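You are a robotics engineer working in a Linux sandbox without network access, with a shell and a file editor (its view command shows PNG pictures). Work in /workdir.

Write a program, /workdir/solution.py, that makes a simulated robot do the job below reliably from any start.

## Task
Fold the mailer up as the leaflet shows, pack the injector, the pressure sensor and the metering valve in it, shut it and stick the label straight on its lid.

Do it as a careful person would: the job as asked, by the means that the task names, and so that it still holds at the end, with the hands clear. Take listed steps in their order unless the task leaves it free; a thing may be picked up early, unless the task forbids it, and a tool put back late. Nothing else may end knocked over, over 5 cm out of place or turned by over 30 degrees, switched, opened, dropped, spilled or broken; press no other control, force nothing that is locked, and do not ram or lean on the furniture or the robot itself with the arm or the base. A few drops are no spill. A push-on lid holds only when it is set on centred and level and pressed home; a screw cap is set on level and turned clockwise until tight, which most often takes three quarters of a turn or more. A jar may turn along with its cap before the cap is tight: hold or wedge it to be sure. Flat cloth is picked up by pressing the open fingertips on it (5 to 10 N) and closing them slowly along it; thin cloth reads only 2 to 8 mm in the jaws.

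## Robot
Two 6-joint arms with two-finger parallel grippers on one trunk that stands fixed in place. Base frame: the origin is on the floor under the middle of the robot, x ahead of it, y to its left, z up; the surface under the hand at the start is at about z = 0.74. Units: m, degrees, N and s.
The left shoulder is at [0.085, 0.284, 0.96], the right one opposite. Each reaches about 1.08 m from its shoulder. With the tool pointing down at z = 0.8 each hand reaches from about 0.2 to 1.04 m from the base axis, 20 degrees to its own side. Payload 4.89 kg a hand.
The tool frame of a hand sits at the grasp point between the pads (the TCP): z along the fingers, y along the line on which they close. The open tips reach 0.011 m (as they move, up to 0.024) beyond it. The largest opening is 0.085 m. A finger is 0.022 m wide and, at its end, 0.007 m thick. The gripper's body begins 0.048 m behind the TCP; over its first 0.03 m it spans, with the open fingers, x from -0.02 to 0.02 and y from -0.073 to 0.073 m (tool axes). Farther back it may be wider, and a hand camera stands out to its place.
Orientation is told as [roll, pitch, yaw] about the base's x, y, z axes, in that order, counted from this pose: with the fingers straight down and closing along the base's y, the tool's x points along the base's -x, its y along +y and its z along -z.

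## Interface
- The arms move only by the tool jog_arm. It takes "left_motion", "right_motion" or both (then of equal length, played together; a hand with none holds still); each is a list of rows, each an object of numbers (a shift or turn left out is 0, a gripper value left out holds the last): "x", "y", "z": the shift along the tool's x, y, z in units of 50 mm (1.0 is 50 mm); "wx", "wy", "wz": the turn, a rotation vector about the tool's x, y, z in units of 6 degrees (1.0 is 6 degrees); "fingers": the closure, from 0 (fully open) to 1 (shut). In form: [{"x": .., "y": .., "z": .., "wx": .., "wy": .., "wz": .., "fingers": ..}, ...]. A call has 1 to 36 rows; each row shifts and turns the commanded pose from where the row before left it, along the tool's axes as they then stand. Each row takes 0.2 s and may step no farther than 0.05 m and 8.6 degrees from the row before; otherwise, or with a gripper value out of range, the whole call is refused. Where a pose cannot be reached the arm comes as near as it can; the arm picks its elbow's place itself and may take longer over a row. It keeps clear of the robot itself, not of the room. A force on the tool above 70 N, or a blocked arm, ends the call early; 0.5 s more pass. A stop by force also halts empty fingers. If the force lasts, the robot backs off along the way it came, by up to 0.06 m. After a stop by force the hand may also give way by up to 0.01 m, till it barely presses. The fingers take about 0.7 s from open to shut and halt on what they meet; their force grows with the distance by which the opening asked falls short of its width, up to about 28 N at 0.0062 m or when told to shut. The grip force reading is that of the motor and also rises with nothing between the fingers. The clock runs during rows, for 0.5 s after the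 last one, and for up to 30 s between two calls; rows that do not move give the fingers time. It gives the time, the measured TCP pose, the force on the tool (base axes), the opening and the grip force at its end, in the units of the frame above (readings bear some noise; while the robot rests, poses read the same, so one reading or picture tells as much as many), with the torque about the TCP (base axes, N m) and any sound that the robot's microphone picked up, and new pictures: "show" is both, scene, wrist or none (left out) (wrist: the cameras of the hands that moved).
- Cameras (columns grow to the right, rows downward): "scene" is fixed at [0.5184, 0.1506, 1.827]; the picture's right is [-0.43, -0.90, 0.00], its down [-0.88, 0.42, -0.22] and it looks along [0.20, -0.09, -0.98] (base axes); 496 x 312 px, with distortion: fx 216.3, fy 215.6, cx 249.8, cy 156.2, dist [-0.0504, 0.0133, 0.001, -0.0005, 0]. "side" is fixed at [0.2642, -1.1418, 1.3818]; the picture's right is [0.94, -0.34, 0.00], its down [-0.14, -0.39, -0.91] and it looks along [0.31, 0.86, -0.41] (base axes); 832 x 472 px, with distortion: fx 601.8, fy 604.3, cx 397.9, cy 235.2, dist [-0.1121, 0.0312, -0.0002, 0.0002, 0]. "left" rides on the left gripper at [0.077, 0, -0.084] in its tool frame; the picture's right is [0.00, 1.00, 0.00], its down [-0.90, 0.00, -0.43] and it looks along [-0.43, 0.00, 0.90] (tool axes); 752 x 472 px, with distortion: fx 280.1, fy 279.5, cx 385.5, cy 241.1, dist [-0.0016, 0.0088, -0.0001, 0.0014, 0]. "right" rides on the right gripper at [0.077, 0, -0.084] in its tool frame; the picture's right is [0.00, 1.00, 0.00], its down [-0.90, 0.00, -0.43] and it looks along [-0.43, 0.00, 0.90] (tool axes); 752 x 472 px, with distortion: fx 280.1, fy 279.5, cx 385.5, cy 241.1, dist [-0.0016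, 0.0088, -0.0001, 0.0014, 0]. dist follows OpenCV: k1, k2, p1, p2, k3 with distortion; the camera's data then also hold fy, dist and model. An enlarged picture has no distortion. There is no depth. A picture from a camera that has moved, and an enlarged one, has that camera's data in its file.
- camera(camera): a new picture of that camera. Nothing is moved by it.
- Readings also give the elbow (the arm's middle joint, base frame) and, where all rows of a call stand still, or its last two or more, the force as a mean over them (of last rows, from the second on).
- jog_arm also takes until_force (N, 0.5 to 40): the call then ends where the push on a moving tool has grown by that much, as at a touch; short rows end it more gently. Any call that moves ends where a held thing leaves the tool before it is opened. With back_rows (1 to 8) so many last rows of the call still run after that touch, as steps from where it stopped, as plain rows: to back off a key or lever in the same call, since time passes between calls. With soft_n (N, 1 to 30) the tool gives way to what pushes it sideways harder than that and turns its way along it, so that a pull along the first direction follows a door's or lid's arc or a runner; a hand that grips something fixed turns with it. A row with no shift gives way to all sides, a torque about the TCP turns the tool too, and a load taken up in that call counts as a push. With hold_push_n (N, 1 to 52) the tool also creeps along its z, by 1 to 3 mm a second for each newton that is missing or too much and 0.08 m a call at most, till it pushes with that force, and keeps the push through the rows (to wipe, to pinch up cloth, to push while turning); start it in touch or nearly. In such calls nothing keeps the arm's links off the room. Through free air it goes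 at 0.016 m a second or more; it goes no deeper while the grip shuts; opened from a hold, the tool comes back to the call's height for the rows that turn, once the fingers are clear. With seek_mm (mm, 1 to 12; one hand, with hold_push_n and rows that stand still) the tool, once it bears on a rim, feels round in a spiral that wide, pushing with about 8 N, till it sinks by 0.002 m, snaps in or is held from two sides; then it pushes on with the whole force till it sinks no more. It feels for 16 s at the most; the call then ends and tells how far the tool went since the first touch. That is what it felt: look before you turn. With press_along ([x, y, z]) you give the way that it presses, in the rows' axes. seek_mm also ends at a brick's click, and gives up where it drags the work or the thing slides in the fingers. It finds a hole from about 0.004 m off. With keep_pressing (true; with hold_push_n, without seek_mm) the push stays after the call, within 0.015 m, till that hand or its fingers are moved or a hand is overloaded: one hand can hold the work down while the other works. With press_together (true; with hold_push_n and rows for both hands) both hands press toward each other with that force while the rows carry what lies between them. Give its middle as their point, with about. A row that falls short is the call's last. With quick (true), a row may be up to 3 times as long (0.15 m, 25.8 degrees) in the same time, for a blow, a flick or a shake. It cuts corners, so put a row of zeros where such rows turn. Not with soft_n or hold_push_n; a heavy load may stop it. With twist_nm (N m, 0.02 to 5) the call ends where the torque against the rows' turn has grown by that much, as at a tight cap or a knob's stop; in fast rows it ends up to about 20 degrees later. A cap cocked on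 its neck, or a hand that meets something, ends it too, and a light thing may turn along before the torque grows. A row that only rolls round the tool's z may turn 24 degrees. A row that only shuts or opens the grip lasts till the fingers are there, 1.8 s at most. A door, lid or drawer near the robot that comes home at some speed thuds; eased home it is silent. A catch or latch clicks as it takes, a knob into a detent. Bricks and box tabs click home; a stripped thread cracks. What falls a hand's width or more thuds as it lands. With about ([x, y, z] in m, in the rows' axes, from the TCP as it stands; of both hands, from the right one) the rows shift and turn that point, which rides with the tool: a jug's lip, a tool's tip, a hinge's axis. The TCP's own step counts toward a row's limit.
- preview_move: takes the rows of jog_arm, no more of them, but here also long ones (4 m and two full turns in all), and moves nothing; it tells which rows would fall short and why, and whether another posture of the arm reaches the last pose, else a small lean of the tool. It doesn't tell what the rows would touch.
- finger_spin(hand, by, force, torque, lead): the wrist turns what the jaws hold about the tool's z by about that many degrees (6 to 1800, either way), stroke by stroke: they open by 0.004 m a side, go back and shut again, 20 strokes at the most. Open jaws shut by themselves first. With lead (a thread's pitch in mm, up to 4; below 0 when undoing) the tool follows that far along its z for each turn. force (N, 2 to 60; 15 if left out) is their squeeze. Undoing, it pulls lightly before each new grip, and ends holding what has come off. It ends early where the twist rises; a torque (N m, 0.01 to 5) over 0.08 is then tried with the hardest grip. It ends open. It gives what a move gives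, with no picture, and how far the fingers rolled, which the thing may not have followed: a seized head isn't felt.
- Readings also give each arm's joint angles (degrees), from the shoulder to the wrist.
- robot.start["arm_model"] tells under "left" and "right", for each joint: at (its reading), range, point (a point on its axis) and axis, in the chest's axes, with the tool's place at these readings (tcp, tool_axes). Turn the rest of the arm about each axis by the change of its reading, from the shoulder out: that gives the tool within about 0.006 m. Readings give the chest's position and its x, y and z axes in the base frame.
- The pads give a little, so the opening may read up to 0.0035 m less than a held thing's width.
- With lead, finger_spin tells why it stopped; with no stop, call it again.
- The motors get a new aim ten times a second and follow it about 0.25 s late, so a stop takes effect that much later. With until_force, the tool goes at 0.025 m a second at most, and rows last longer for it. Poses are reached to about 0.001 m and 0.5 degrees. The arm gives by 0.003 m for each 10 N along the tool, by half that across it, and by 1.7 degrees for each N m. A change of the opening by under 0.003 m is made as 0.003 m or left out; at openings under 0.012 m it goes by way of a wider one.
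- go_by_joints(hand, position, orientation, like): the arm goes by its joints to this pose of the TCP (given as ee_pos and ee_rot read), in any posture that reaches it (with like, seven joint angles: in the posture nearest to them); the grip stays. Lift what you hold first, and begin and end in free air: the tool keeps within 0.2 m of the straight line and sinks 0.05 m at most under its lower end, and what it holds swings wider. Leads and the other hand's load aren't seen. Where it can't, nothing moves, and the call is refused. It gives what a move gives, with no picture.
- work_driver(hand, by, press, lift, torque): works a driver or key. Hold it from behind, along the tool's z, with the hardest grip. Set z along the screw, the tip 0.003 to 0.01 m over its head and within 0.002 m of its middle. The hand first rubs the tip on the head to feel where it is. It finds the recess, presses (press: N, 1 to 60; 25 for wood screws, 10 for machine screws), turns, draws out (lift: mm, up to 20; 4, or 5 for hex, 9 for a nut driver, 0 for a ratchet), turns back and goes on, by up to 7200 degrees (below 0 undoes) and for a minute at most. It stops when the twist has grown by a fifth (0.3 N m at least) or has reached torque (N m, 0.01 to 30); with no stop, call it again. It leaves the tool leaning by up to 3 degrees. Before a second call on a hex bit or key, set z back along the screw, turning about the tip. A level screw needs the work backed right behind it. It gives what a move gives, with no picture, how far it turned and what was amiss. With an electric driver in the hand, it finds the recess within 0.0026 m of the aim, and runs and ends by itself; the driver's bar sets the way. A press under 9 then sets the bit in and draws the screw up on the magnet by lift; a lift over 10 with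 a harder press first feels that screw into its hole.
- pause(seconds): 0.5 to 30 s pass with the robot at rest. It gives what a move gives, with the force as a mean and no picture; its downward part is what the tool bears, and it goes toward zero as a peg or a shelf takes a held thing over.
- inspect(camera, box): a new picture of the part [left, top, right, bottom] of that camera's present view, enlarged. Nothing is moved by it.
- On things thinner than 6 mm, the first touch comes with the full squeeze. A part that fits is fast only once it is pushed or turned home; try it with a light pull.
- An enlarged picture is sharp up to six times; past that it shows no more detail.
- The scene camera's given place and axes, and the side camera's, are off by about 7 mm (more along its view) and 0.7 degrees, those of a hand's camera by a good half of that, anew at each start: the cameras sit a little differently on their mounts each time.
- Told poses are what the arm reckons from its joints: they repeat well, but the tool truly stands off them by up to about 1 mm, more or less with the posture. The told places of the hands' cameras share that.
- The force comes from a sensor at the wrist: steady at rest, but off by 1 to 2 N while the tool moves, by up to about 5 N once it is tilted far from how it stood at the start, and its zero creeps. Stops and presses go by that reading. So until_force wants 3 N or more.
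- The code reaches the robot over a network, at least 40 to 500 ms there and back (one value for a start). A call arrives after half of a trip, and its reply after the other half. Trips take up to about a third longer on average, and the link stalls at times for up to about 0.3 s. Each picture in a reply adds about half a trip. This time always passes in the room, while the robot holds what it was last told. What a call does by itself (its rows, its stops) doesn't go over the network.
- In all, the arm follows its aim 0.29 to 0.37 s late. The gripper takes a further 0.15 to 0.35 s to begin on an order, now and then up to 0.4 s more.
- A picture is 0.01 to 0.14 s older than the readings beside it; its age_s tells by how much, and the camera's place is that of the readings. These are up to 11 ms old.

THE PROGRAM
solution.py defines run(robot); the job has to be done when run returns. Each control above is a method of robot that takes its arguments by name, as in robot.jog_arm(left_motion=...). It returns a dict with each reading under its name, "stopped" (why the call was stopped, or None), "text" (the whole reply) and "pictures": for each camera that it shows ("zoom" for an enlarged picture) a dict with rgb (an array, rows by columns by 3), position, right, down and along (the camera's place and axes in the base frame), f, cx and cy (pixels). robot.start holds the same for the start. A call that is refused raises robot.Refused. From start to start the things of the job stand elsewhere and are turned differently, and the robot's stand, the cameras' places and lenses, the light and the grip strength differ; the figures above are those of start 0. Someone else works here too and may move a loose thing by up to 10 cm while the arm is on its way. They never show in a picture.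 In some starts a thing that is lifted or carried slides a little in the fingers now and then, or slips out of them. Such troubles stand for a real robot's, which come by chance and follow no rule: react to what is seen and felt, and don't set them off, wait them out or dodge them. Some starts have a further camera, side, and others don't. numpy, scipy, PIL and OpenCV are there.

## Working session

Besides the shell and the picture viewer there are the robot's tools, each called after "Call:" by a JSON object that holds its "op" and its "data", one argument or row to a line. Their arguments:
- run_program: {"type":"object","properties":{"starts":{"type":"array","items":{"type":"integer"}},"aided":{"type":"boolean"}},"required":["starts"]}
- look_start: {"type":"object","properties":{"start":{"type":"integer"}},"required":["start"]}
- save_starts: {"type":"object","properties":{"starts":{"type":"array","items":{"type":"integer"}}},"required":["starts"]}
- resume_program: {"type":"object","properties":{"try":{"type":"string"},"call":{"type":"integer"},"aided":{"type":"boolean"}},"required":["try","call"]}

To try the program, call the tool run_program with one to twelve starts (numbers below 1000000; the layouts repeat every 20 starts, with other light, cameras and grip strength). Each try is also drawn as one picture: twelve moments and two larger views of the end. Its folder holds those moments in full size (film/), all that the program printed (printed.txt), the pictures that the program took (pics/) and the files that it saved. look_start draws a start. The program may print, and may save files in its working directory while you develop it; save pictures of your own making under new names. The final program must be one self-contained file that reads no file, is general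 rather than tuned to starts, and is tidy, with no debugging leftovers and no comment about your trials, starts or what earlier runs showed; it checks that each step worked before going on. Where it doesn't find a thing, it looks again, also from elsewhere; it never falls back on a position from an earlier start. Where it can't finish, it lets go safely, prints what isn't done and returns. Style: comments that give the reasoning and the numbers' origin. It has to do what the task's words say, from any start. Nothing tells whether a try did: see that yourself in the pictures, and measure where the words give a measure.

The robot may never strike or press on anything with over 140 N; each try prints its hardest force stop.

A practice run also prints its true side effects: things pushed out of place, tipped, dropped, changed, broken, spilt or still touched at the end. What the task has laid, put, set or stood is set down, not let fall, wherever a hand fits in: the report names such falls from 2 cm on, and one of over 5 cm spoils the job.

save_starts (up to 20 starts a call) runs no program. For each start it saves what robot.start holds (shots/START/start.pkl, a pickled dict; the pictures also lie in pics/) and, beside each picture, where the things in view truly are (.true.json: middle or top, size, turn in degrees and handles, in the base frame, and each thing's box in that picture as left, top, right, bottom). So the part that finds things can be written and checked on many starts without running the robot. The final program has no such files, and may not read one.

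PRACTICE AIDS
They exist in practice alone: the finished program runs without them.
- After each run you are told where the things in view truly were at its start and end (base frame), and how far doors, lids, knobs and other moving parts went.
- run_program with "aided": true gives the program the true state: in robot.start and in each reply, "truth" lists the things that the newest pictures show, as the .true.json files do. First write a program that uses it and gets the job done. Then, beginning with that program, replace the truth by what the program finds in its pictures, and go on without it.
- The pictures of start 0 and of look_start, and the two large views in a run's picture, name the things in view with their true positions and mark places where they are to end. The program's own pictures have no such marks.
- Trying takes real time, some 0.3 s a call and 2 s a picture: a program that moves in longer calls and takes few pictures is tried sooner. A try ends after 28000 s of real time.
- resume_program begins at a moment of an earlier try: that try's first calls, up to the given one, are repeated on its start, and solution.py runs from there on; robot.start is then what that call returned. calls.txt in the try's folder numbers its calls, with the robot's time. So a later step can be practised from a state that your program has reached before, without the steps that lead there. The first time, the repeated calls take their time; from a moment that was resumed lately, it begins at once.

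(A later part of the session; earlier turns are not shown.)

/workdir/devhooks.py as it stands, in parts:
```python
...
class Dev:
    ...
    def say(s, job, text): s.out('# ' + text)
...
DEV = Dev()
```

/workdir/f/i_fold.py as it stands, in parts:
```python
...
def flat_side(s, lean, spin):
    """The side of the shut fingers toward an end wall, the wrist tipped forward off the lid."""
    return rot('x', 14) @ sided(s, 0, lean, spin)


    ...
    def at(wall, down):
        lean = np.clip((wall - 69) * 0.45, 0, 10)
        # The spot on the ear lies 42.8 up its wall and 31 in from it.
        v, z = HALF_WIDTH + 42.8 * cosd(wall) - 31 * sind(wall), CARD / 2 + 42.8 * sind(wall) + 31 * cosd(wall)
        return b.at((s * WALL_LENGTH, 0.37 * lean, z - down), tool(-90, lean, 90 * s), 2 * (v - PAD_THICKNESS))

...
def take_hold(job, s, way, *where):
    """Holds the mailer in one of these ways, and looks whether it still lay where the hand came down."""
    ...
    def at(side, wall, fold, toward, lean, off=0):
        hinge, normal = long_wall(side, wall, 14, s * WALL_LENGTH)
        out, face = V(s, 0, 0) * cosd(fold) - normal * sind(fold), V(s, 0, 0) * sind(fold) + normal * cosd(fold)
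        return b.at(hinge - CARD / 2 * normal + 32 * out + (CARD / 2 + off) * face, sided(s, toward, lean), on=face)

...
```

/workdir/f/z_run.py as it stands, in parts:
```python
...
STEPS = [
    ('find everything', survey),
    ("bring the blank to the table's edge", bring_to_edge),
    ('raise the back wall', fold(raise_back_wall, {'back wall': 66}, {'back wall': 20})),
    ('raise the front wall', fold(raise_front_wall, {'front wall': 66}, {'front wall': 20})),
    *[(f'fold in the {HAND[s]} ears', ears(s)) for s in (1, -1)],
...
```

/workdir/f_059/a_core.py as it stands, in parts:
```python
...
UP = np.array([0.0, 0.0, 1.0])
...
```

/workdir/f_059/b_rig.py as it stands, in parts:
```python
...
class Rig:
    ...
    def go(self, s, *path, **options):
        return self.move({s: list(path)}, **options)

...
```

```bash
cd /workdir && cat devhooks.py | head -120; cat rl.py; python3 rl.py 061_start26 8 | tail -30
```

```text
import pickle, sys, base64, time
TIPS = {'latch', 'roll_over', 'seat_tab'}
class Dev:
    def __init__(s):
        s.n = 0; s.now = {}; s.truth = {}; s.fresh = set(); s.looks = []; s.pics = []; s.states = {}; s.f = None; s.clock = 0; s.started = False
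    def out(s, text):
        if s.f is None: s.f = open('log.txt', 'w')
        s.f.write(text + '\n'); s.f.flush()
    def wrap(s, job):
        robot, dev = job.robot, s
        class R:
            start, Refused = robot.start, robot.Refused
            def __getattr__(_, k):
                def call(**kw):
                    try: r = getattr(robot, k)(**kw)
                    except robot.Refused as e:
                        dev.out(f'REFUSED {k} {e}'); raise
                    dev.shot = sorted(r.get('pictures') or {}); dev.n += 1; dev.clock = r.get('clock', dev.clock); dev.note(r); return r
                return call
        job.robot = job.rig.robot = R(); s.note(robot.start)
    def note(s, r):
        s.now = {t['name']: t for t in r.get('truth') or []}
        s.truth.update(s.now); s.fresh |= set(s.now)
    def skip(s, job, i, what):
        if not s.started:
            s.started = True; s.job = job; s.wrap(job)
            if RESUME:
                s.clock = job.robot.start['clock']; st = min(pickle.loads(base64.b64decode(RESUME)), key=lambda st: abs(st['clock'] - s.clock) + sum(np.linalg.norm(st['aim'][h][0] - job.rig.aim[h][0]) for h in HAND)); s.first = st.pop('step'); s.n = st.pop('call')
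                job.rig.aim = st.pop('aim'); job.rig.clicks = st.pop('clicks')
                job.mailer, job.mounts, job.edge, job.left_end = st['mailer'], st['mounts'], st['edge'], st['left_end']
                job.parts = {n: (Frame(*f), p) for n, (f, p) in st['parts'].items()}
                job.label, job.leaflet = Frame(*st['label']), Frame(*st['leaflet'])
                job.holding = {k: (globals()[v[0]], *v[1:]) for k, v in st['holding'].items()}
            else: s.first = 0
        if i < s.first or i > LAST + 1 or i > s.first + COUNT: return True
        s.out(f'=== step {i} {what} call {s.n} t={s.clock:.0f}')
        if i:
            F = lambda f: (float(f.origin[0]), float(f.origin[1]), float(f.yaw), float(f.origin[2]))
            s.states[i] = dict(step=i, call=s.n, clock=s.clock, aim=dict(job.rig.aim), clicks=job.rig.clicks, mailer=dict(job.mailer), mounts={k: v.copy() for k, v in job.mounts.items()}, edge=job.edge, left_end=job.left_end,
                               parts={n: (F(f), p) for n, (f, p) in job.parts.items()}, label=F(job.label), leaflet=F(job.leaflet), holding={k: (v[0].__name__, *v[1:]) for k, v in job.holding.items()})
            pickle.dump(s.states, open('states.pkl', 'wb'))
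        return i > LAST or i >= s.first + COUNT
    @staticmethod
    def short(n): return ''.join(w[0] for w in n.split()) if ' ' in n else n
    def angles(s):
        T = s.now
        a = ' '.join(f"{s.short(n[7:])}={t['now']:.0f}" for n, t in sorted(T.items()) if abs(t.get('now', 0)) > 1.5 and n.startswith('mailer'))
        m = T.get('mailer')
        return a + (f" ({m['centre'][0] * 1000:.0f} {m['centre'][1] * 1000:.0f} {m['yaw']:.0f} t{m['tilt']})" if m else '')
    def reply(s, rig, paths, options):
        fr = sys._getframe(2)
        while fr.f_code.co_name in ('go', 'press', 'move', 'lift_off', 'pictures_from', '<lambda>'): fr = fr.f_back
        r = rig.reply; hands = ''
        for h in (-1, 1):
            aim = paths[h][:36][-1][0] if h in paths else rig.aim[h][0]
            hands += f" {'LR'[h > 0] if h in paths else 'lr'[h > 0]}{np.round(rig.force(h)).astype(int).tolist()}e{np.linalg.norm(rig.pose(h)[0] - aim):.0f}g{rig.gap(h):.0f}".replace(', ', ',')
        if fr.f_code.co_name == 'carry': hands += f" grip {r['left_grip_force']}"
        if fr.f_code.co_name in TIPS:
            for h in paths: hands += ' @' + ','.join(f'{c:.1f}' for c in s.job.box.local(rig.tip(h)))
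        extra = [l[:110] for l in r['text'].split('\n') if not l.startswith(('stops so far', 'left_', 'right_', 'chest', 'clock', 'left joints', 'right joints', 'truth')) and l.strip()]
        s.out(f"{s.n} {fr.f_code.co_name}+{fr.f_lineno - fr.f_code.co_firstlineno} t{s.clock:.0f}{hands} {s.angles()} {extra if extra else ''}")
    def picture(s, job, side, data):
        s.pics.append((s.n, side, job.rig.gap(side)))
        s.looks.append(dict(kind='picture', pic=s.pics[-1], truth=dict(s.now), mounts={k: v.copy() for k, v in job.mounts.items()}, by=sys._getframe(3).f_code.co_name))
    def true_state(s):
        st = {n[7:]: t['now'] for n, t in s.truth.items() if n.startswith('mailer ') and 'now' in t and n in s.fresh}
        if 'mailer' in s.fresh:
            m = s.truth['mailer']; st.update(x=m['centre'][0] * 1000, y=m['centre'][1] * 1000, yaw=m['yaw'])
        return st
    def before(s, job):
        s.prior = dict(job.mailer); s.fresh = set()
    def look(s, job, pictures, folded, *a):
        tr = s.true_state()
        s.looks.append(dict(kind='look', pics=s.pics[-len(pictures):], prior=getattr(s, 'prior', None), folded=folded, est=dict(job.mailer), truth=tr, mounts={k: v.copy() for k, v in job.mounts.items()}))
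        pickle.dump(s.looks, open('looks.pkl', 'wb'))
        m = job.mailer
        err = {k: (wrap(m.get(k, 0) - v) if k == 'yaw' else m.get(k, 0) - v) for k, v in tr.items()}
        text = f"LOOK {[p[0] for p in s.pics[-len(pictures):]]} n{getattr(s, 'fit', 0):.0f} ({m['x']:.1f} {m['y']:.1f} {m['yaw']:.1f}) "
        text += ('err ' + ' '.join(f'{s.short(k)}{e:+.1f}' for k, e in err.items() if k in ('x', 'y', 'yaw') or abs(e) > 7)) if tr else ' '.join(f'{s.short(k)}={v:.0f}' for k, v in m.items() if k not in ('x', 'y', 'yaw'))
        if OVERRIDE:
            bad = [k for k, e in err.items() if abs(e) > {'x': 2.5, 'y': 2.5, 'yaw': 1.5}.get(k, 4)]
            for k in bad: m[k] = tr[k]
            if set(bad) & {'x', 'y', 'yaw'}: text += ' OVERRIDE'
        s.out(text); s.fresh = set()
    def say(s, job, text): s.out('# ' + text)
    def part(s, name, score, found):
        f, port = found; t = s.truth.get(name); text = f'PART {name} {score:.2f} port {port} {f.origin[:2].round()} {f.yaw:.0f}'
        if t: text += f" truth {f.local(V(*t['centre']) * 1000)[:2].round(1)} {wrap(t['yaw'] - f.yaw):.0f} tilt {t['tilt']} z {t['centre'][2] * 1000 - 740:.0f}"
        s.out(text)
DEV = Dev()
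"""rl.py RUN_startS STEP [max] : compact roll lines"""
import sys,re
L=open(f'runs/{sys.argv[1]}/log.txt').read().split('\n'); step=sys.argv[2]; mx=int(sys.argv[3]) if len(sys.argv)>3 else 99
on=False;n=0
for l in L:
    if l.startswith('=== step'): on=l.startswith(f'=== step {step} ')
    if on and ('roll_over' in l or 'latch' in l or l.startswith('#') or 'click' in l):
        s='r' if step=='8' else 'l'
        l=re.sub(r' t\d+ ',' ',l,count=1)
        l=re.sub(r' (?!%s(iw|ow|wt)|bw|fw)[a-z]+=-?\d+'%s,'',l)
        l=l.replace('the commanded pose is now the measured one','')
        print(l[:170]); n+=1
        if n>=mx: break
# try
126 roll_over+11 l[2,0,7]e2g26 R[0,-2,1]e1g0 @71.1,2.1,95.4 riw=14 row=90 rwt=34 (664 -51 -89 t3) 
127 roll_over+13 l[2,0,6]e2g26 R[0,-2,3]e1g0 @57.2,1.9,64.3 riw=21 row=90 rwt=63 (664 -51 -89 t0) 
128 roll_over+14 l[1,1,6]e2g26 R[0,1,2]e1g0 @65.8,1.5,41.3 riw=69 row=90 rwt=63 (663 -52 -89 t0) 
130 latch+8 l[0,3,34]e3g28 R[0,1,-1]e1g0 @73.0,5.4,14.6 riw=86 row=89 rwt=77 (663 -52 -89 t0) 
131 latch+12 l[0,2,34]e3g28 R[0,3,0]e1g0 @78.7,6.0,16.7 riw=95 row=89 rwt=76 (663 -52 -89 t0) 
132 latch+12 l[-1,1,34]e3g28 R[0,0,0]e1g0 @86.1,5.8,17.7 riw=110 row=90 rwt=70 (663 -53 -89 t0) 
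133 latch+12 l[-1,1,34]e3g28 R[-2,6,0]e2g0 @86.3,5.6,17.6 riw=110 row=90 rwt=70 (663 -53 -89 t0) 
134 latch+12 l[-1,0,34]e3g28 R[0,12,0]e4g0 @87.0,5.8,17.4 riw=110 row=90 rwt=70 (663 -54 -89 t0) 
135 latch+17 L[1,0,14]e2g27 r[0,5,1]e2g0 @-99.7,6.3,34.3 riw=110 row=90 rwt=71 (663 -56 -88 t0) 
136 latch+19 l[1,-2,14]e1g27 R[-1,4,3]e2g0 @91.3,5.8,6.9 riw=109 row=90 rwt=72 (663 -59 -88 t0) 
137 latch+21 l[0,-1,14]e1g27 R[0,-2,0]e1g0 @83.8,6.1,5.9 riw=108 row=90 rwt=71 (663 -59 -88 t0) 
138 latch+22 l[0,-1,14]e1g27 R[0,-1,0]e1g0 @77.8,6.7,69.1 riw=108 row=90 rwt=71 (663 -59 -88 t0) 
139 latch+24 l[1,0,14]e1g27 R[-14,-4,38]e17g0 @98.0,0.5,56.7 riw=98 row=90 rwt=82 (663 -59 -88 t0) ['heard: click']
140 latch+25 l[0,1,14]e1g27 R[-1,-1,0]e1g0 @130.4,-24.7,129.0 bw=88 fw=82 rwt=81 (663 -59 -88 t0) 
```

```bash
cd /workdir && python3 rl.py 061_start26 9 | tail -22; python3 rl.py 061_start24 8 | tail -14;  python3 rl.py 060_start16 8 | tail -14
```

```text
# try
152 roll_over+11 L[0,0,2]e1g0 r[-2,0,39]e5g0 @-70.7,3.0,95.1 bw=88 fw=86 liw=14 lwt=32 (664 -59 -88 t0) 
153 roll_over+13 L[1,1,2]e2g0 r[-3,1,40]e6g0 @-57.2,3.4,63.9 liw=12 low=90 lwt=71 (664 -59 -88 t0) 
154 roll_over+14 L[0,-3,3]e1g0 r[-3,0,39]e5g0 @-65.5,3.2,40.6 liw=32 low=88 lwt=96 (664 -59 -88 t0) 
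155 latch+8 L[1,-9,0]e3g0 r[-3,0,39]e6g0 @-70.3,7.1,13.4 liw=64 low=89 lwt=96 (664 -59 -88 t0) 
156 latch+12 L[1,-10,0]e3g0 r[-2,1,39]e5g0 @-76.3,6.8,15.1 liw=88 low=89 lwt=80 (663 -58 -88 t0) 
157 latch+12 L[0,-7,0]e2g0 r[-2,0,39]e5g0 @-84.0,7.0,16.4 liw=109 low=90 lwt=70 (663 -58 -88 t0) 
158 latch+12 L[2,-12,-2]e3g0 r[-2,1,40]e5g0 @-85.5,6.6,16.1 liw=109 low=90 lwt=71 (663 -58 -88 t0) 
159 latch+12 L[1,-17,-2]e5g0 r[-3,1,39]e6g0 @-85.7,6.4,16.4 liw=109 low=90 lwt=71 (663 -58 -88 t0) 
160 latch+19 L[1,-12,7]e5g0 r[-2,2,39]e6g0 @-85.8,7.4,7.8 liw=101 low=90 lwt=80 (663 -58 -88 t0) 
161 latch+21 L[1,0,0]e1g0 r[-2,1,39]e6g0 @-77.9,7.0,7.1 liw=99 low=90 lwt=80 (663 -58 -88 t0) ['heard: click']
162 latch+22 L[0,0,0]e1g0 r[-2,0,39]e6g0 @-72.0,7.0,70.2 liw=99 low=90 lwt=80 (663 -58 -88 t0) 
163 latch+24 L[-10,1,32]e16g0 r[-1,0,41]e6g0 @-96.4,0.8,55.8 liw=85 low=90 lwt=94 (663 -58 -88 t0) 
164 latch+25 L[0,0,0]e1g0 r[-3,1,41]e6g0 @-130.3,-24.7,130.3 bw=89 fw=85 lwt=94 (663 -58 -88 t0) 
150 roll_over+14 l[0,0,7]e3g26 R[0,4,3]e2g0 @65.9,0.5,41.5 riw=35 row=87 rwt=91 (565 -56 -87 t0) 
152 latch+8 l[-3,0,33]e2g30 R[0,4,0]e3g0 @72.2,3.9,15.4 riw=64 row=89 rwt=96 (565 -56 -87 t0) 
153 latch+12 l[-4,-3,33]e3g30 R[0,16,-1]e5g0 @75.1,4.3,18.1 riw=65 row=89 rwt=96 (566 -59 -87 t0) 
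154 latch+12 l[-1,-8,34]e5g30 R[0,12,1]e4g0 @82.9,4.4,19.2 riw=85 row=89 rwt=82 (566 -62 -88 t1) 
155 latch+12 l[-1,-8,34]e5g30 R[-1,14,1]e4g0 @84.8,4.0,19.2 riw=93 row=89 rwt=77 (566 -62 -88 t1) 
156 latch+12 l[-1,-7,34]e5g30 R[-1,14,1]e5g0 @87.0,4.4,19.2 riw=100 row=89 rwt=73 (566 -62 -88 t1) 
157 latch+12 l[-1,-7,34]e5g30 R[-1,9,1]e3g0 @91.6,4.0,18.7 riw=109 row=90 rwt=71 (566 -62 -88 t1) 
158 latch+12 l[-1,-8,34]e5g30 R[0,18,1]e5g0 @91.9,4.1,18.8 riw=109 row=90 rwt=71 (566 -62 -88 t1) 
159 latch+17 L[0,-4,15]e3g27 r[0,10,0]e3g0 @-97.5,4.8,33.0 riw=108 row=90 rwt=72 (566 -64 -87 t0) 
160 latch+19 l[0,-3,13]e3g26 R[0,7,9]e5g0 @96.2,5.1,11.2 riw=102 row=90 rwt=79 (566 -67 -87 t0) 
161 latch+21 l[0,-1,14]e2g26 R[0,0,1]e2g0 @89.5,4.5,11.3 riw=100 row=90 rwt=79 (566 -66 -88 t0) 
162 latch+22 l[0,0,14]e2g26 R[0,0,0]e1g0 @82.9,5.0,70.2 riw=100 row=90 rwt=79 (566 -66 -88 t0) 
163 latch+24 l[0,-1,14]e2g28 R[-13,-2,35]e16g0 @98.2,-0.5,55.0 riw=85 row=90 rwt=95 (566 -66 -88 t0) ['heard: click']
164 latch+25 l[-1,1,14]e2g27 R[0,0,0]e1g0 @130.8,-25.9,130.8 bw=91 fw=91 rwt=95 (566 -66 -88 t0) 
# try
144 roll_over+11 l[1,-1,6]e3g26 R[0,-1,2]e2g0 @71.2,1.0,95.4 riw=14 row=90 rwt=31 (662 -53 -90 t2) 
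145 roll_over+13 l[1,-1,7]e3g26 R[-1,-1,2]e1g0 @57.1,1.5,64.2 riw=12 row=90 rwt=70 (663 -53 -89 t0) 
146 roll_over+14 l[1,-1,6]e3g26 R[0,3,2]e2g0 @65.1,1.1,41.7 riw=44 row=87 rwt=86 (662 -53 -90 t0) 
148 latch+8 l[0,1,33]e3g28 R[2,7,0]e2g0 @71.0,5.0,14.5 riw=72 row=89 rwt=91 (662 -54 -90 t0) 
149 latch+12 l[0,1,33]e3g28 R[2,8,-2]e3g0 @76.8,4.4,16.5 riw=93 row=89 rwt=77 (662 -54 -90 t0) 
150 latch+12 l[0,1,33]e3g28 R[1,8,-2]e3g0 @83.7,4.5,17.2 riw=109 row=90 rwt=71 (662 -54 -90 t0) 
151 latch+12 l[0,0,33]e4g28 R[1,13,-2]e5g0 @84.1,4.2,17.4 riw=109 row=90 rwt=71 (662 -54 -90 t0) 
152 latch+17 L[2,-2,13]e3g27 r[0,6,0]e2g0 @-99.3,8.0,34.6 riw=108 row=90 rwt=72 (662 -57 -89 t0) 
153 latch+19 l[1,-2,14]e3g27 R[0,6,3]e3g0 @88.8,5.1,8.5 riw=103 row=90 rwt=77 (662 -59 -89 t0) 
154 latch+21 l[1,-1,14]e3g27 R[0,-1,0]e2g0 @81.3,4.7,8.2 riw=101 row=90 rwt=78 (662 -59 -89 t0) 
155 latch+22 l[1,-1,13]e3g27 R[0,0,0]e2g0 @75.2,4.6,71.0 riw=101 row=90 rwt=78 (662 -59 -89 t0) 
156 latch+24 l[1,-1,14]e3g27 R[-13,0,34]e17g0 @97.6,-1.2,55.8 riw=89 row=90 rwt=90 (662 -59 -89 t0) ['heard: click']
157 latch+25 l[-1,0,14]e3g27 R[0,0,1]e2g0 @130.2,-27.3,130.3 bw=88 fw=84 rwt=90 (662 -59 -89 t0) 
```

```bash
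cd /workdir && grep -n "top = lambda" f_059/*.py src/*.py 2>/dev/null | head; grep -n "0\.12" src/*.py | head -5; for r in runs/05[0-9]_start*/log.txt runs/06*_start*/log.txt; do grep -h -E "latch\+2[2-9]" $r | grep -E "\[-?[0-9]+,-?[0-9]+,[2-9][0-9]\]e1[0-9]" | sed -E "s/ t[0-9]+ / /" | cut -c1-130 | sed "s|^|$(echo $r | cut -d/ -f2) |"; done | tail -50
```

```text
f_059/i_fold.py:239:    top = lambda z: b.at((s * 98, 0.12 * max(0, 56 - z), z), flat_side(s, 0, -90 * s), on=UP)
src/roll.py:75:    at = lambda z: b.at((s * 98, 0.12 * max(0, 56 - z), z), flat(s, 0), on=UP)
src/roll.py:91:    g.move(**{h: [(p + V(0, 0, 0.12), None, SHUT)]}); dbg(g, 'free', pic=0)
054_start5 191 latch+22 l[1,-2,14]e3g22 R[-14,-3,38]e17g0 lbe=88 lfe=90 low=49 rbe=94 rfe=93 riw=95 row=53 rwt=27 (563 -56 -90 t0) 
054_start9 167 latch+22 l[0,-2,15]e4g20 R[-12,-4,35]e17g0 lbe=82 lfe=86 low=30 rbe=96 rfe=94 riw=93 row=53 rwt=29 (563 82 -89 t0) 
055_start9 172 latch+29 l[4,-2,14]e4g21 R[-13,-5,35]e17g0 @98.3,-0.2,56.6 lbe=86 lfe=88 low=43 rbe=92 rfe=91 riw=87 rwt=38 (564 85 -89 t0) 
056_start9 172 latch+26 l[1,-2,10]e2g30 R[-12,-2,34]e16g0 @97.8,-0.2,55.1 lbe=83 lfe=85 low=30 rbe=90 rfe=90 riw=86 row=90 rwt=94 (564 82 -89
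057_start9 172 latch+26 l[2,0,11]e2g30 R[-11,-2,33]e16g0 @96.9,0.0,55.0 lbe=82 lfe=84 low=30 rbe=90 rfe=90 riw=85 row=90 rwt=94 (564 83 -89 t
058_start9 166 latch+23 l[3,-1,13]e2g27 R[-11,-2,32]e16g0 @97.9,-0.8,55.2 lbe=84 lfe=88 low=43 rbe=90 rfe=90 riw=85 row=90 rwt=94 (563 84 -89
059_start0 155 latch+23 l[3,0,13]e1g27 R[-13,0,37]e16g0 @98.0,0.5,55.6 lbe=83 lfe=83 low=37 rbe=90 rfe=90 riw=85 row=90 rwt=95 (565 -3 -89 t0
059_start0 181 latch+23 L[-14,1,40]e16g0 r[1,2,38]e6g0 @-96.7,0.2,55.7 lbe=90 lfe=90 liw=85 low=90 lwt=94 rbe=89 rfe=89 riw=85 row=90 rwt=95 
059_start1 199 latch+23 l[2,-2,13]e1g27 R[-11,0,36]e16g0 @97.7,-0.1,55.7 lbe=85 lfe=85 low=34 rbe=90 rfe=90 riw=84 row=90 rwt=95 (562 14 -89 
059_start1 225 latch+23 L[-16,2,39]e16g0 r[1,2,38]e5g0 @-97.3,-0.6,55.4 lbe=90 lfe=90 liw=85 low=90 lwt=94 rbe=89 rfe=89 riw=84 row=90 rwt=95
059_start2 153 latch+23 l[1,-3,13]e2g27 R[-13,1,35]e16g0 @97.4,-1.1,55.6 lbe=84 lfe=84 low=26 rbe=90 rfe=90 riw=85 row=90 rwt=94 (563 -57 -90
059_start2 179 latch+23 L[-12,4,38]e16g0 r[2,5,38]e5g0 @-98.1,0.1,55.2 lbe=90 lfe=90 liw=86 low=90 lwt=93 rbe=89 rfe=89 riw=85 row=90 rwt=94 
059_start3 180 latch+23 l[3,-3,14]e2g28 R[-12,-1,38]e16g0 @97.8,-0.1,55.2 lbe=79 lfe=80 low=12 rbe=90 rfe=90 riw=84 row=90 rwt=95 (565 -52 -9
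059_start5 186 latch+23 l[3,-3,14]e2g28 R[-14,1,36]e16g0 @97.4,-0.4,55.6 lbe=85 lfe=86 low=34 rbe=90 rfe=90 riw=85 row=90 rwt=94 (564 -57 -90
059_start5 212 latch+23 L[-12,2,37]e16g0 r[0,-1,39]e5g0 @-96.8,0.2,55.4 lbe=90 lfe=90 liw=85 low=90 lwt=94 rbe=89 rfe=89 riw=85 row=90 rwt=94
059_start6 151 latch+23 l[1,-2,14]e2g27 R[-13,1,32]e16g0 @98.0,-0.2,55.0 lbe=86 lfe=85 low=34 rbe=90 rfe=90 riw=85 row=90 rwt=94 (665 -57 -88
059_start7 136 latch+23 l[3,-3,13]e2g27 R[-13,-1,37]e16g0 @97.8,-0.1,55.5 lbe=84 lfe=85 low=29 rbe=90 rfe=90 riw=84 row=90 rwt=95 (563 -48 -8
059_start7 166 latch+23 L[-14,2,37]e16g0 r[3,14,38]e8g0 @-97.1,0.6,55.9 lbe=90 lfe=90 liw=86 low=90 lwt=93 rbe=89 rfe=89 riw=85 row=90 rwt=94
059_start7 185 latch+23 L[-11,2,36]e16g0 r[5,15,38]e8g0 @-97.6,0.5,55.6 lbe=90 lfe=90 liw=86 low=90 lwt=94 rbe=89 rfe=89 riw=85 row=90 rwt=94
059_start7 200 latch+23 L[-12,3,36]e16g0 r[4,11,38]e7g0 @-98.0,0.7,55.7 lbe=90 lfe=90 liw=85 low=90 lwt=94 rbe=89 rfe=89 riw=85 row=90 rwt=94
060_start11 197 latch+24 l[4,-1,14]e2g26 R[-14,-1,34]e16g0 @97.6,-0.4,55.3 lbe=86 lfe=85 low=34 rbe=90 rfe=90 riw=84 row=90 rwt=95 (612 -58 -8
060_start11 220 latch+24 L[-12,2,33]e16g0 r[0,1,38]e5g0 @-98.3,0.6,55.6 lbe=90 lfe=90 liw=85 low=90 lwt=94 rbe=89 rfe=89 riw=85 row=90 rwt=95 
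060_start12 185 latch+24 l[1,-2,14]e1g30 R[-12,-3,33]e16g0 @97.4,-0.7,55.3 lbe=84 lfe=84 low=34 rbe=90 rfe=90 riw=85 row=90 rwt=94 (565 101 -8
060_start12 208 latch+24 L[-12,0,40]e16g0 r[2,1,38]e5g0 @-97.5,0.5,56.0 lbe=90 lfe=90 liw=85 low=90 lwt=94 rbe=89 rfe=89 riw=85 row=90 rwt=94 
060_start13 155 latch+24 l[2,-3,13]e2g28 R[-12,0,32]e16g0 @97.4,-1.2,55.5 lbe=85 lfe=86 low=34 rbe=89 rfe=90 riw=84 row=90 rwt=95 (613 -59 -88
060_start13 178 latch+24 L[-13,4,36]e16g0 r[1,2,38]e5g0 @-98.4,0.4,55.4 lbe=90 lfe=90 liw=85 low=90 lwt=94 rbe=89 rfe=89 riw=84 row=90 rwt=95 
060_start15 158 latch+24 l[0,-4,14]e2g27 R[-12,0,35]e16g0 @96.8,-0.4,55.6 lbe=85 lfe=86 low=32 rbe=90 rfe=90 riw=85 row=90 rwt=94 (615 -58 -89
060_start15 181 latch+24 L[-10,1,34]e16g0 r[2,0,39]e5g0 @-96.4,0.4,55.2 lbe=90 lfe=90 liw=86 low=90 lwt=93 rbe=89 rfe=89 riw=85 row=90 rwt=94 
060_start16 156 latch+24 l[1,-1,14]e3g27 R[-13,0,34]e17g0 @97.6,-1.2,55.8 lbe=83 lfe=82 low=42 rbe=90 rfe=91 riw=89 row=90 rwt=90 (662 -59 -89
060_start16 179 latch+24 L[-11,2,32]e16g0 r[0,2,38]e5g0 @-98.3,0.3,55.6 lbe=90 lfe=90 liw=87 low=90 lwt=92 rbe=89 rfe=89 riw=89 row=89 rwt=90 
060_start17 141 latch+24 l[2,-1,14]e2g27 R[-14,0,34]e16g0 @98.0,0.3,55.9 lbe=78 lfe=81 low=15 rbe=89 rfe=89 riw=84 row=90 rwt=95 (613 -62 -90 
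060_start17 164 latch+24 L[-10,3,32]e16g0 r[-2,2,38]e5g0 @-97.2,-0.0,55.0 lbe=90 lfe=90 liw=85 low=90 lwt=94 rbe=89 rfe=89 riw=84 row=90 rwt=9
060_start18 159 latch+24 l[2,-3,13]e3g28 R[-13,0,33]e16g0 @97.5,-1.7,55.0 lbe=86 lfe=86 low=36 rbe=90 rfe=90 riw=85 row=90 rwt=95 (664 -58 -88
060_start18 183 latch+24 L[-12,1,34]e16g0 r[2,0,39]e5g0 @-97.4,1.9,55.4 lbe=90 lfe=90 liw=86 low=90 lwt=93 rbe=89 rfe=89 riw=85 row=90 rwt=94 
060_start19 166 latch+24 l[3,-3,13]e2g27 R[-13,-2,36]e16g0 @98.1,0.1,55.6 lbe=85 lfe=86 low=33 rbe=90 rfe=90 riw=85 row=90 rwt=94 (612 -59 -88
060_start19 190 latch+24 L[-12,1,33]e15g0 r[0,2,39]e5g0 @-97.6,0.6,54.6 lbe=90 lfe=90 liw=86 low=90 lwt=93 rbe=89 rfe=89 riw=85 row=90 rwt=94 
060_start8 140 latch+24 l[2,-2,14]e1g26 R[-13,0,36]e16g0 @98.0,-1.4,55.4 lbe=79 lfe=84 low=23 rbe=90 rfe=90 riw=85 row=90 rwt=95 (563 -61 -89
060_start8 164 latch+24 L[-14,2,35]e16g0 r[0,2,38]e6g0 @-97.7,0.7,55.7 lbe=90 lfe=90 liw=85 low=90 lwt=94 rbe=89 rfe=89 riw=84 row=90 rwt=95 
061_start16 157 latch+24 l[0,-2,14]e2g26 R[-12,0,34]e16g0 @97.9,-1.0,55.8 lbe=84 lfe=85 low=29 rbe=90 rfe=90 riw=85 row=90 rwt=94 (663 -56 -90
061_start16 180 latch+24 L[-11,1,31]e16g0 r[-1,0,39]e6g0 @-97.3,0.7,55.4 lbe=90 lfe=90 liw=86 low=90 lwt=94 rbe=89 rfe=89 riw=85 row=90 rwt=94
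061_start18 147 latch+24 l[1,-2,14]e2g28 R[-13,-1,32]e16g0 @97.7,-1.3,55.1 lbe=84 lfe=84 low=27 rbe=90 rfe=90 riw=85 row=90 rwt=95 (665 -58 -8
061_start18 171 latch+24 L[-11,1,32]e16g0 r[0,0,38]e5g0 @-97.7,0.6,55.3 lbe=90 lfe=90 liw=86 low=90 lwt=94 rbe=89 rfe=89 riw=85 row=90 rwt=94 
061_start23 152 latch+24 l[0,0,15]e3g27 R[-10,0,36]e16g0 @98.0,-0.4,55.2 lbe=74 lfe=77 low=8 rbe=90 rfe=90 riw=86 row=90 rwt=95 (564 -52 -89 t
061_start23 177 latch+24 L[-10,2,32]e16g0 r[0,2,40]e5g0 @-99.0,-0.8,55.0 lbe=90 lfe=90 liw=85 low=90 lwt=94 rbe=89 rfe=89 riw=85 row=90 rwt=94
061_start24 163 latch+24 l[0,-1,14]e2g28 R[-13,-2,35]e16g0 @98.2,-0.5,55.0 lbe=77 lfe=77 low=10 rbe=90 rfe=90 riw=85 row=90 rwt=95 (566 -66 -8
061_start24 187 latch+24 L[-12,1,34]e16g0 r[0,4,38]e5g0 @-97.6,0.0,55.2 lbe=90 lfe=90 liw=85 low=90 lwt=94 rbe=89 rfe=89 riw=85 row=90 rwt=94 
061_start26 139 latch+24 l[1,0,14]e1g27 R[-14,-4,38]e17g0 @98.0,0.5,56.7 lbe=80 lfe=78 low=32 rbe=90 rfe=90 riw=98 row=90 rwt=82 (663 -59 -88 
061_start26 163 latch+24 L[-10,1,32]e16g0 r[-1,0,41]e6g0 @-96.4,0.8,55.8 lbe=90 lfe=90 liw=85 low=90 lwt=94 rbe=89 rfe=89 riw=98 row=90 rwt=81
061_start29 198 latch+24 l[2,-2,12]e1g27 R[-12,-3,35]e16g0 @98.1,-0.2,55.3 lbe=82 lfe=81 low=29 rbe=90 rfe=90 riw=85 row=90 rwt=94 (565 84 -90
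061_start29 223 latch+24 L[-12,1,37]e16g0 r[1,4,38]e6g0 @-98.1,0.6,55.3 lbe=90 lfe=90 liw=86 low=90 lwt=94 rbe=89 rfe=89 riw=85 row=90 rwt=94 
```

```bash
cd /workdir && grep -E "^(13[5-9]|14[0-5]) |=== step (9|10)" runs/061_start26/log.txt | cut -c1-220; cat once.py | head -30
cat > probe.py <<'E'

def seat_tab(job):
    b, rig, s = job.box, job.rig, 1
    def press(u, v, depth, lean=0, comp=0.12):
        top = lambda z: b.at((s * u, v + comp * max(0, 56 - z), z), flat_side(s, lean, -90 * s), on=UP)
        DEV.say(job, f'press {u} {v} {depth} {lean} {comp}')
        rig.go(s, top(85), top(62))
        rig.go(s, top(56), top(56 - depth), (), step=8)
        rig.go(s, top(56), top(85))
    take_hold(job, -1, pin)
    b = job.box
    rig.go(s, b.at((s * 130, -25, 130), flat_side(s, 10, -90 * s)))
    press(98, 0, 18, 0, 0)
    press(88, 0, 18, 0, 0)
    press(98, 0, 26, 0, 0)
    press(90, -25, 18, 0, 0)
    press(90, 22, 18, 0, 0)
    press(88, 0, 28, 0, 0)
STEPS[9] = ('probe', seat_tab)
E
python3 build.py resume=061_start26:9 steps=1 extra=probe.py
```

```text
135 latch+17 t245 L[1,0,14]e2g27 r[0,5,1]e2g0 @-99.7,6.3,34.3 lbe=82 lfe=81 low=40 rbe=90 rfe=90 riw=110 row=90 rwt=71 (663 -56 -88 t0) 
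136 latch+19 t247 l[1,-2,14]e1g27 R[-1,4,3]e2g0 @91.3,5.8,6.9 lbe=81 lfe=79 low=34 rbe=90 rfe=89 riw=109 row=90 rwt=72 (663 -59 -88 t0) 
137 latch+21 t249 l[0,-1,14]e1g27 R[0,-2,0]e1g0 @83.8,6.1,5.9 lbe=81 lfe=79 low=34 rbe=89 rfe=89 riw=108 row=90 rwt=71 (663 -59 -88 t0) 
138 latch+22 t251 l[0,-1,14]e1g27 R[0,-1,0]e1g0 @77.8,6.7,69.1 lbe=81 lfe=79 low=33 riw=108 row=90 rwt=71 (663 -59 -88 t0) 
139 latch+24 t254 l[1,0,14]e1g27 R[-14,-4,38]e17g0 @98.0,0.5,56.7 lbe=80 lfe=78 low=32 rbe=90 rfe=90 riw=98 row=90 rwt=82 (663 -59 -88 t0) ['heard: click']
140 latch+25 t256 l[0,1,14]e1g27 R[-1,-1,0]e1g0 @130.4,-24.7,129.0 bw=88 fw=82 lbe=80 lfe=78 low=31 rwt=81 (663 -59 -88 t0) 
141 release+2 t257 L[0,0,0]e25g23 r[0,-1,0]e1g0 bw=88 lbe=80 lfe=78 low=31 rwt=81 (664 -58 -88 t0) ['stopped in row 4 (left hand): the held thing left the tool; the commanded pose is now the measured one']
142 release+2 t259 L[1,0,0]e1g23 r[0,-1,0]e0g0 lbe=80 lfe=78 low=31 rfe=89 rwt=81 (664 -58 -88 t0) 
143 release+2 t260 L[0,0,0]e1g23 r[0,-1,0]e0g0 rbe=89 rfe=89 riw=98 row=90 rwt=81 (664 -58 -88 t0) 
144 look+6 t264 L[0,0,0]e1g23 R[-1,-1,0]e1g0 lfe=78 rfe=89 riw=98 rwt=81 (664 -58 -88 t0) 
=== step 9 roll in the left end wall call 146 t=264
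=== step 10 fold in the left wing call 166 t=304


def _once(self, what, act, done, tries=1):
    DEV.say(self, 'try ' + what); act()
    if not done(): raise GiveUp(what)
Job.insist = _once
resume 061_start26 call 146
1729 lines
```

Call:
{"op": "resume_program", "data": {
  "try": "061_start26",
  "call": 146,
  "aided": true
}}

```text
start 26: the program ran to its end; ended at 304 s after 24 calls; force stops 0; side effects: wp box is still touched; wp box front is still touched; picture: runs/062_start26/film.png
truly, at the start (base frame, m): mailer middle [0.671, -0.01, 0.741], turned -87.0 degrees; injector middle [0.708, 0.342, 0.75], turned -89.0 degrees; mailer inside top [0.675, -0.01, 0.743], turned -87.0 degrees; pressure sensor middle [0.796, 0.236, 0.752], turned -102.0 degrees; metering valve middle [0.927, 0.211, 0.751], turned -131.0 degrees; label middle [0.841, -0.362, 0.816], turned -58.0 degrees; mailer right inner wall middle [0.679, -0.199, 0.741], turned to 0.0 degrees (shut 90.0, open 0.0); mailer right wall top middle [0.678, -0.17, 0.741], turned to 0.0 degrees (shut 90.0, open 0.0); mailer right front ear middle [0.602, -0.134, 0.741], turned to -0.0 degrees (shut 90.0, open 0.0); mailer right outer wall middle [0.677, -0.14, 0.741], turned to -0.0 degrees (shut 90.0, open 0.0); mailer right back ear middle [0.75, -0.127, 0.741], turned to 0.0 degrees (shut 90.0, open 0.0); mailer front wall middle [0.596, -0.013, 0.741], turned to -0.0 degrees (shut 90.0, open 0.0); mailer right lid wing middle [0.826, -0.114, 0.741], turned to 0.0 degrees (shut 90.0, open 0.0); mailer left inner wall middle [0.663, 0.179, 0.741], turned to 0.0 degrees (shut 90.0, open 0.0); mailer back wall middle [0.747, -0.007, 0.741], turned to -0.0 degrees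 (shut 90.0, open 0.0); mailer left wall top middle [0.664, 0.15, 0.741], turned to 0.0 degrees (shut 90.0, open 0.0)
truly, at the end (base frame, m): mailer middle [0.664, -0.06, 0.741], turned -88.0 degrees; injector middle [0.708, 0.342, 0.75], turned -89.0 degrees; mailer inside top [0.668, -0.06, 0.743], turned -88.0 degrees; pressure sensor middle [0.795, 0.277, 0.752], turned -100.0 degrees; metering valve middle [0.927, 0.211, 0.751], turned -131.0 degrees; label middle [0.841, -0.362, 0.816], turned -58.0 degrees; mailer left back ear middle [0.689, 0.044, 0.767], turned to 81.4 degrees (shut 90.0, open 0.0); mailer left front ear middle [0.63, 0.043, 0.768], turned to 78.2 degrees (shut 90.0, open 0.0); mailer right wall top middle [0.668, -0.16, 0.795], turned to 89.9 degrees (shut 90.0, open 0.0); mailer left outer wall middle [0.66, 0.065, 0.758], turned to 36.9 degrees (shut 90.0, open 0.0); mailer right lid wing middle [0.722, -0.169, 0.842], turned to 0.0 degrees (shut 90.0, open 0.0); mailer right inner wall middle [0.667, -0.156, 0.769], turned to 89.3 degrees (shut 90.0, open 0.0); mailer back wall middle [0.714, -0.058, 0.768], turned to 87.9 degrees (shut 90.0, open 0.0); mailer left wall top middle [0.659, 0.088, 0.776], turned to 1.2 degrees (shut 90.0, open 0.0); mailer right outer wall middle [0.668, -0.164, 0.768], turned to 89.4 degrees (shut 90.0, open 0.0); mailer front wall middle [0.613, -0.062, 0.768], turned to 85.1 degrees (shut 90.0, open 0.0)
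truly, parts that move: mailer right inner wall turns from 90 (shut) to 0 (open) degrees: 0 at the start, 0 to 110 on the way, 89.3 at the end; mailer right wall top turns from 90 (shut) to 0 (open) degrees: 0 at the start, -0.1 to 95 on the way, 89.9 at the end; mailer right front ear turns from 90 (shut) to 0 (open) degrees: -0 at the start, -8.7 to 171.9 on the way, 89.4 at the end; mailer right outer wall turns from 90 (shut) to 0 (open) degrees: -0 at the start, -0 to 102.1 on the way, 89.4 at the end; mailer right back ear turns from 90 (shut) to 0 (open) degrees: 0 at the start, -1.1 to 172 on the way, 89.4 at the end; mailer front wall turns from 90 (shut) to 0 (open) degrees: -0 at the start, -0.1 to 139.8 on the way, 85.1 at the end; mailer right lid wing turns from 90 (shut) to 0 (open) degrees: 0 at the start, 0 to 0 on the way, 0 at the end; mailer left inner wall turns from 90 (shut) to 0 (open) degrees: 0 at the start, 0 to 12.2 on the way, 1.3 at the end
Done.
```

```bash
cd /workdir && cut -c1-230 runs/062_start26/log.txt | sed -E 's/ (lbe|lfe|low)=[0-9]+//g'
```

```text
=== step 9 probe call 146 t=264
147 pin+4 t269 L[0,0,1]e1g0 r[0,-1,0]e0g0 bw=88 fw=87 riw=98 (664 -58 -88 t0) 
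148 pin+5 t271 L[1,1,13]e6g0 r[-1,-1,0]e1g0 bw=88 fw=87 riw=98 (664 -58 -88 t0) 
149 pin+6 t272 L[-2,3,40]e6g0 r[-1,-1,0]e1g0 bw=88 fw=86 riw=98 (664 -59 -88 t0) 
150 look+6 t273 l[-2,2,40]e6g0 R[0,0,0]e1g0 bw=88 fw=86 riw=98 (664 -59 -88 t0) 
LOOK [151] n128 (664.1 -58.4 -87.9) err lfe+11.1 riw-13.0 lbe+8.6 low+17.3 x+0.1 y+0.6 yaw+0.1
152 seat_tab+10 t278 l[-3,2,40]e6g0 R[0,-1,0]e1g0 @129.3,-25.3,130.6 bw=88 fw=86 rwt=81 (664 -59 -88 t0) 
# press 98 0 18 0 0
153 seat_tab+11 t280 l[-2,2,40]e6g0 R[-1,-1,0]e0g0 @98.4,-0.1,63.6 bw=88 rbe=89 rfe=89 riw=98 row=90 rwt=81 (664 -59 -88 t0) 
154 seat_tab+11 t281 l[0,2,38]e6g0 R[-8,-1,34]e16g0 @96.6,-0.0,56.0 bw=88 rbe=90 rfe=90 riw=85 row=90 rwt=94 (664 -59 -88 t0) 
155 seat_tab+11 t283 l[-2,2,40]e6g0 R[0,-1,-1]e1g0 @98.0,-1.0,86.5 bw=88 fw=86 riw=85 row=90 rwt=94 (664 -59 -88 t0) 
# press 88 0 18 0 0
156 seat_tab+12 t284 l[-3,2,40]e6g0 R[0,-1,0]e1g0 @87.6,-0.4,63.8 bw=88 rbe=89 rfe=89 riw=85 row=90 rwt=94 (664 -59 -88 t0) 
157 seat_tab+12 t286 l[-1,2,39]e6g0 R[-5,0,28]e14g0 @86.4,0.1,53.8 bw=88 rbe=89 rfe=89 riw=84 row=90 rwt=95 (664 -59 -88 t0) 
158 seat_tab+12 t287 l[-2,3,40]e6g0 R[0,-1,0]e1g0 @87.7,-1.0,86.6 bw=88 fw=86 riw=85 row=90 rwt=94 (664 -59 -88 t0) 
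# press 98 0 26 0 0
159 seat_tab+13 t288 l[-2,2,40]e6g0 R[0,-2,0]e1g0 @98.1,-0.7,63.9 bw=88 rbe=89 rfe=89 riw=85 row=90 rwt=94 (664 -59 -88 t0) 
160 seat_tab+13 t290 l[1,1,38]e6g0 R[-12,-2,50]e24g0 @96.9,-0.5,55.7 bw=88 rbe=90 rfe=90 riw=85 row=90 rwt=94 (664 -59 -88 t0) 
161 seat_tab+13 t291 l[-2,3,40]e6g0 R[0,-2,0]e2g0 @98.0,-1.5,86.2 bw=88 fw=86 riw=85 row=90 rwt=94 (664 -59 -88 t0) 
# press 90 -25 18 0 0
162 seat_tab+14 t292 l[-3,2,40]e6g0 R[0,-1,1]e1g0 @90.1,-25.4,64.0 bw=88 fw=86 rfe=89 riw=85 row=90 rwt=94 (664 -59 -88 t0) 
163 seat_tab+14 t294 l[0,1,38]e6g0 R[-10,-3,37]e16g0 @89.2,-26.3,55.6 bw=88 fw=86 rbe=90 rfe=90 riw=85 row=90 rwt=94 (664 -59 -88 t0) 
164 seat_tab+14 t295 l[-2,2,40]e6g0 R[0,-1,-1]e1g0 @90.0,-25.7,86.5 bw=88 fw=86 rfe=89 riw=85 row=90 rwt=94 (664 -59 -88 t0) 
# press 90 22 18 0 0
165 seat_tab+15 t297 l[-3,2,40]e6g0 R[-1,-1,0]e1g0 @90.0,21.3,64.0 bw=88 rbe=89 rfe=89 riw=85 row=90 rwt=94 (664 -59 -88 t0) 
166 seat_tab+15 t299 l[0,2,38]e6g0 R[-10,-2,34]e16g0 @89.4,20.6,55.7 bw=88 rbe=90 rfe=89 riw=84 row=90 rwt=95 (664 -59 -88 t0) 
167 seat_tab+15 t300 l[-2,2,39]e6g0 R[0,-1,0]e2g0 @89.9,20.3,86.6 bw=88 fw=85 riw=84 row=90 rwt=95 (664 -59 -88 t0) 
# press 88 0 28 0 0
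168 seat_tab+16 t301 l[-3,2,40]e6g0 R[0,-1,1]e2g0 @87.9,-1.5,63.8 bw=88 rbe=89 rfe=89 riw=84 row=90 rwt=95 (664 -59 -88 t0) 
169 seat_tab+16 t303 l[-4,2,39]e6g0 R[1,6,1]e3g0 @85.4,-1.4,30.5 bw=88 rbe=89 rfe=89 riw=86 row=90 rwt=94 (664 -59 -88 t0) 
170 seat_tab+16 t304 l[-3,1,39]e6g0 R[0,-1,0]e1g0 @87.7,-1.3,86.5 bw=88 fw=85 riw=89 row=89 rwt=90 (664 -60 -88 t0) 
=== step 10 fold in the left wing call 170 t=304
```

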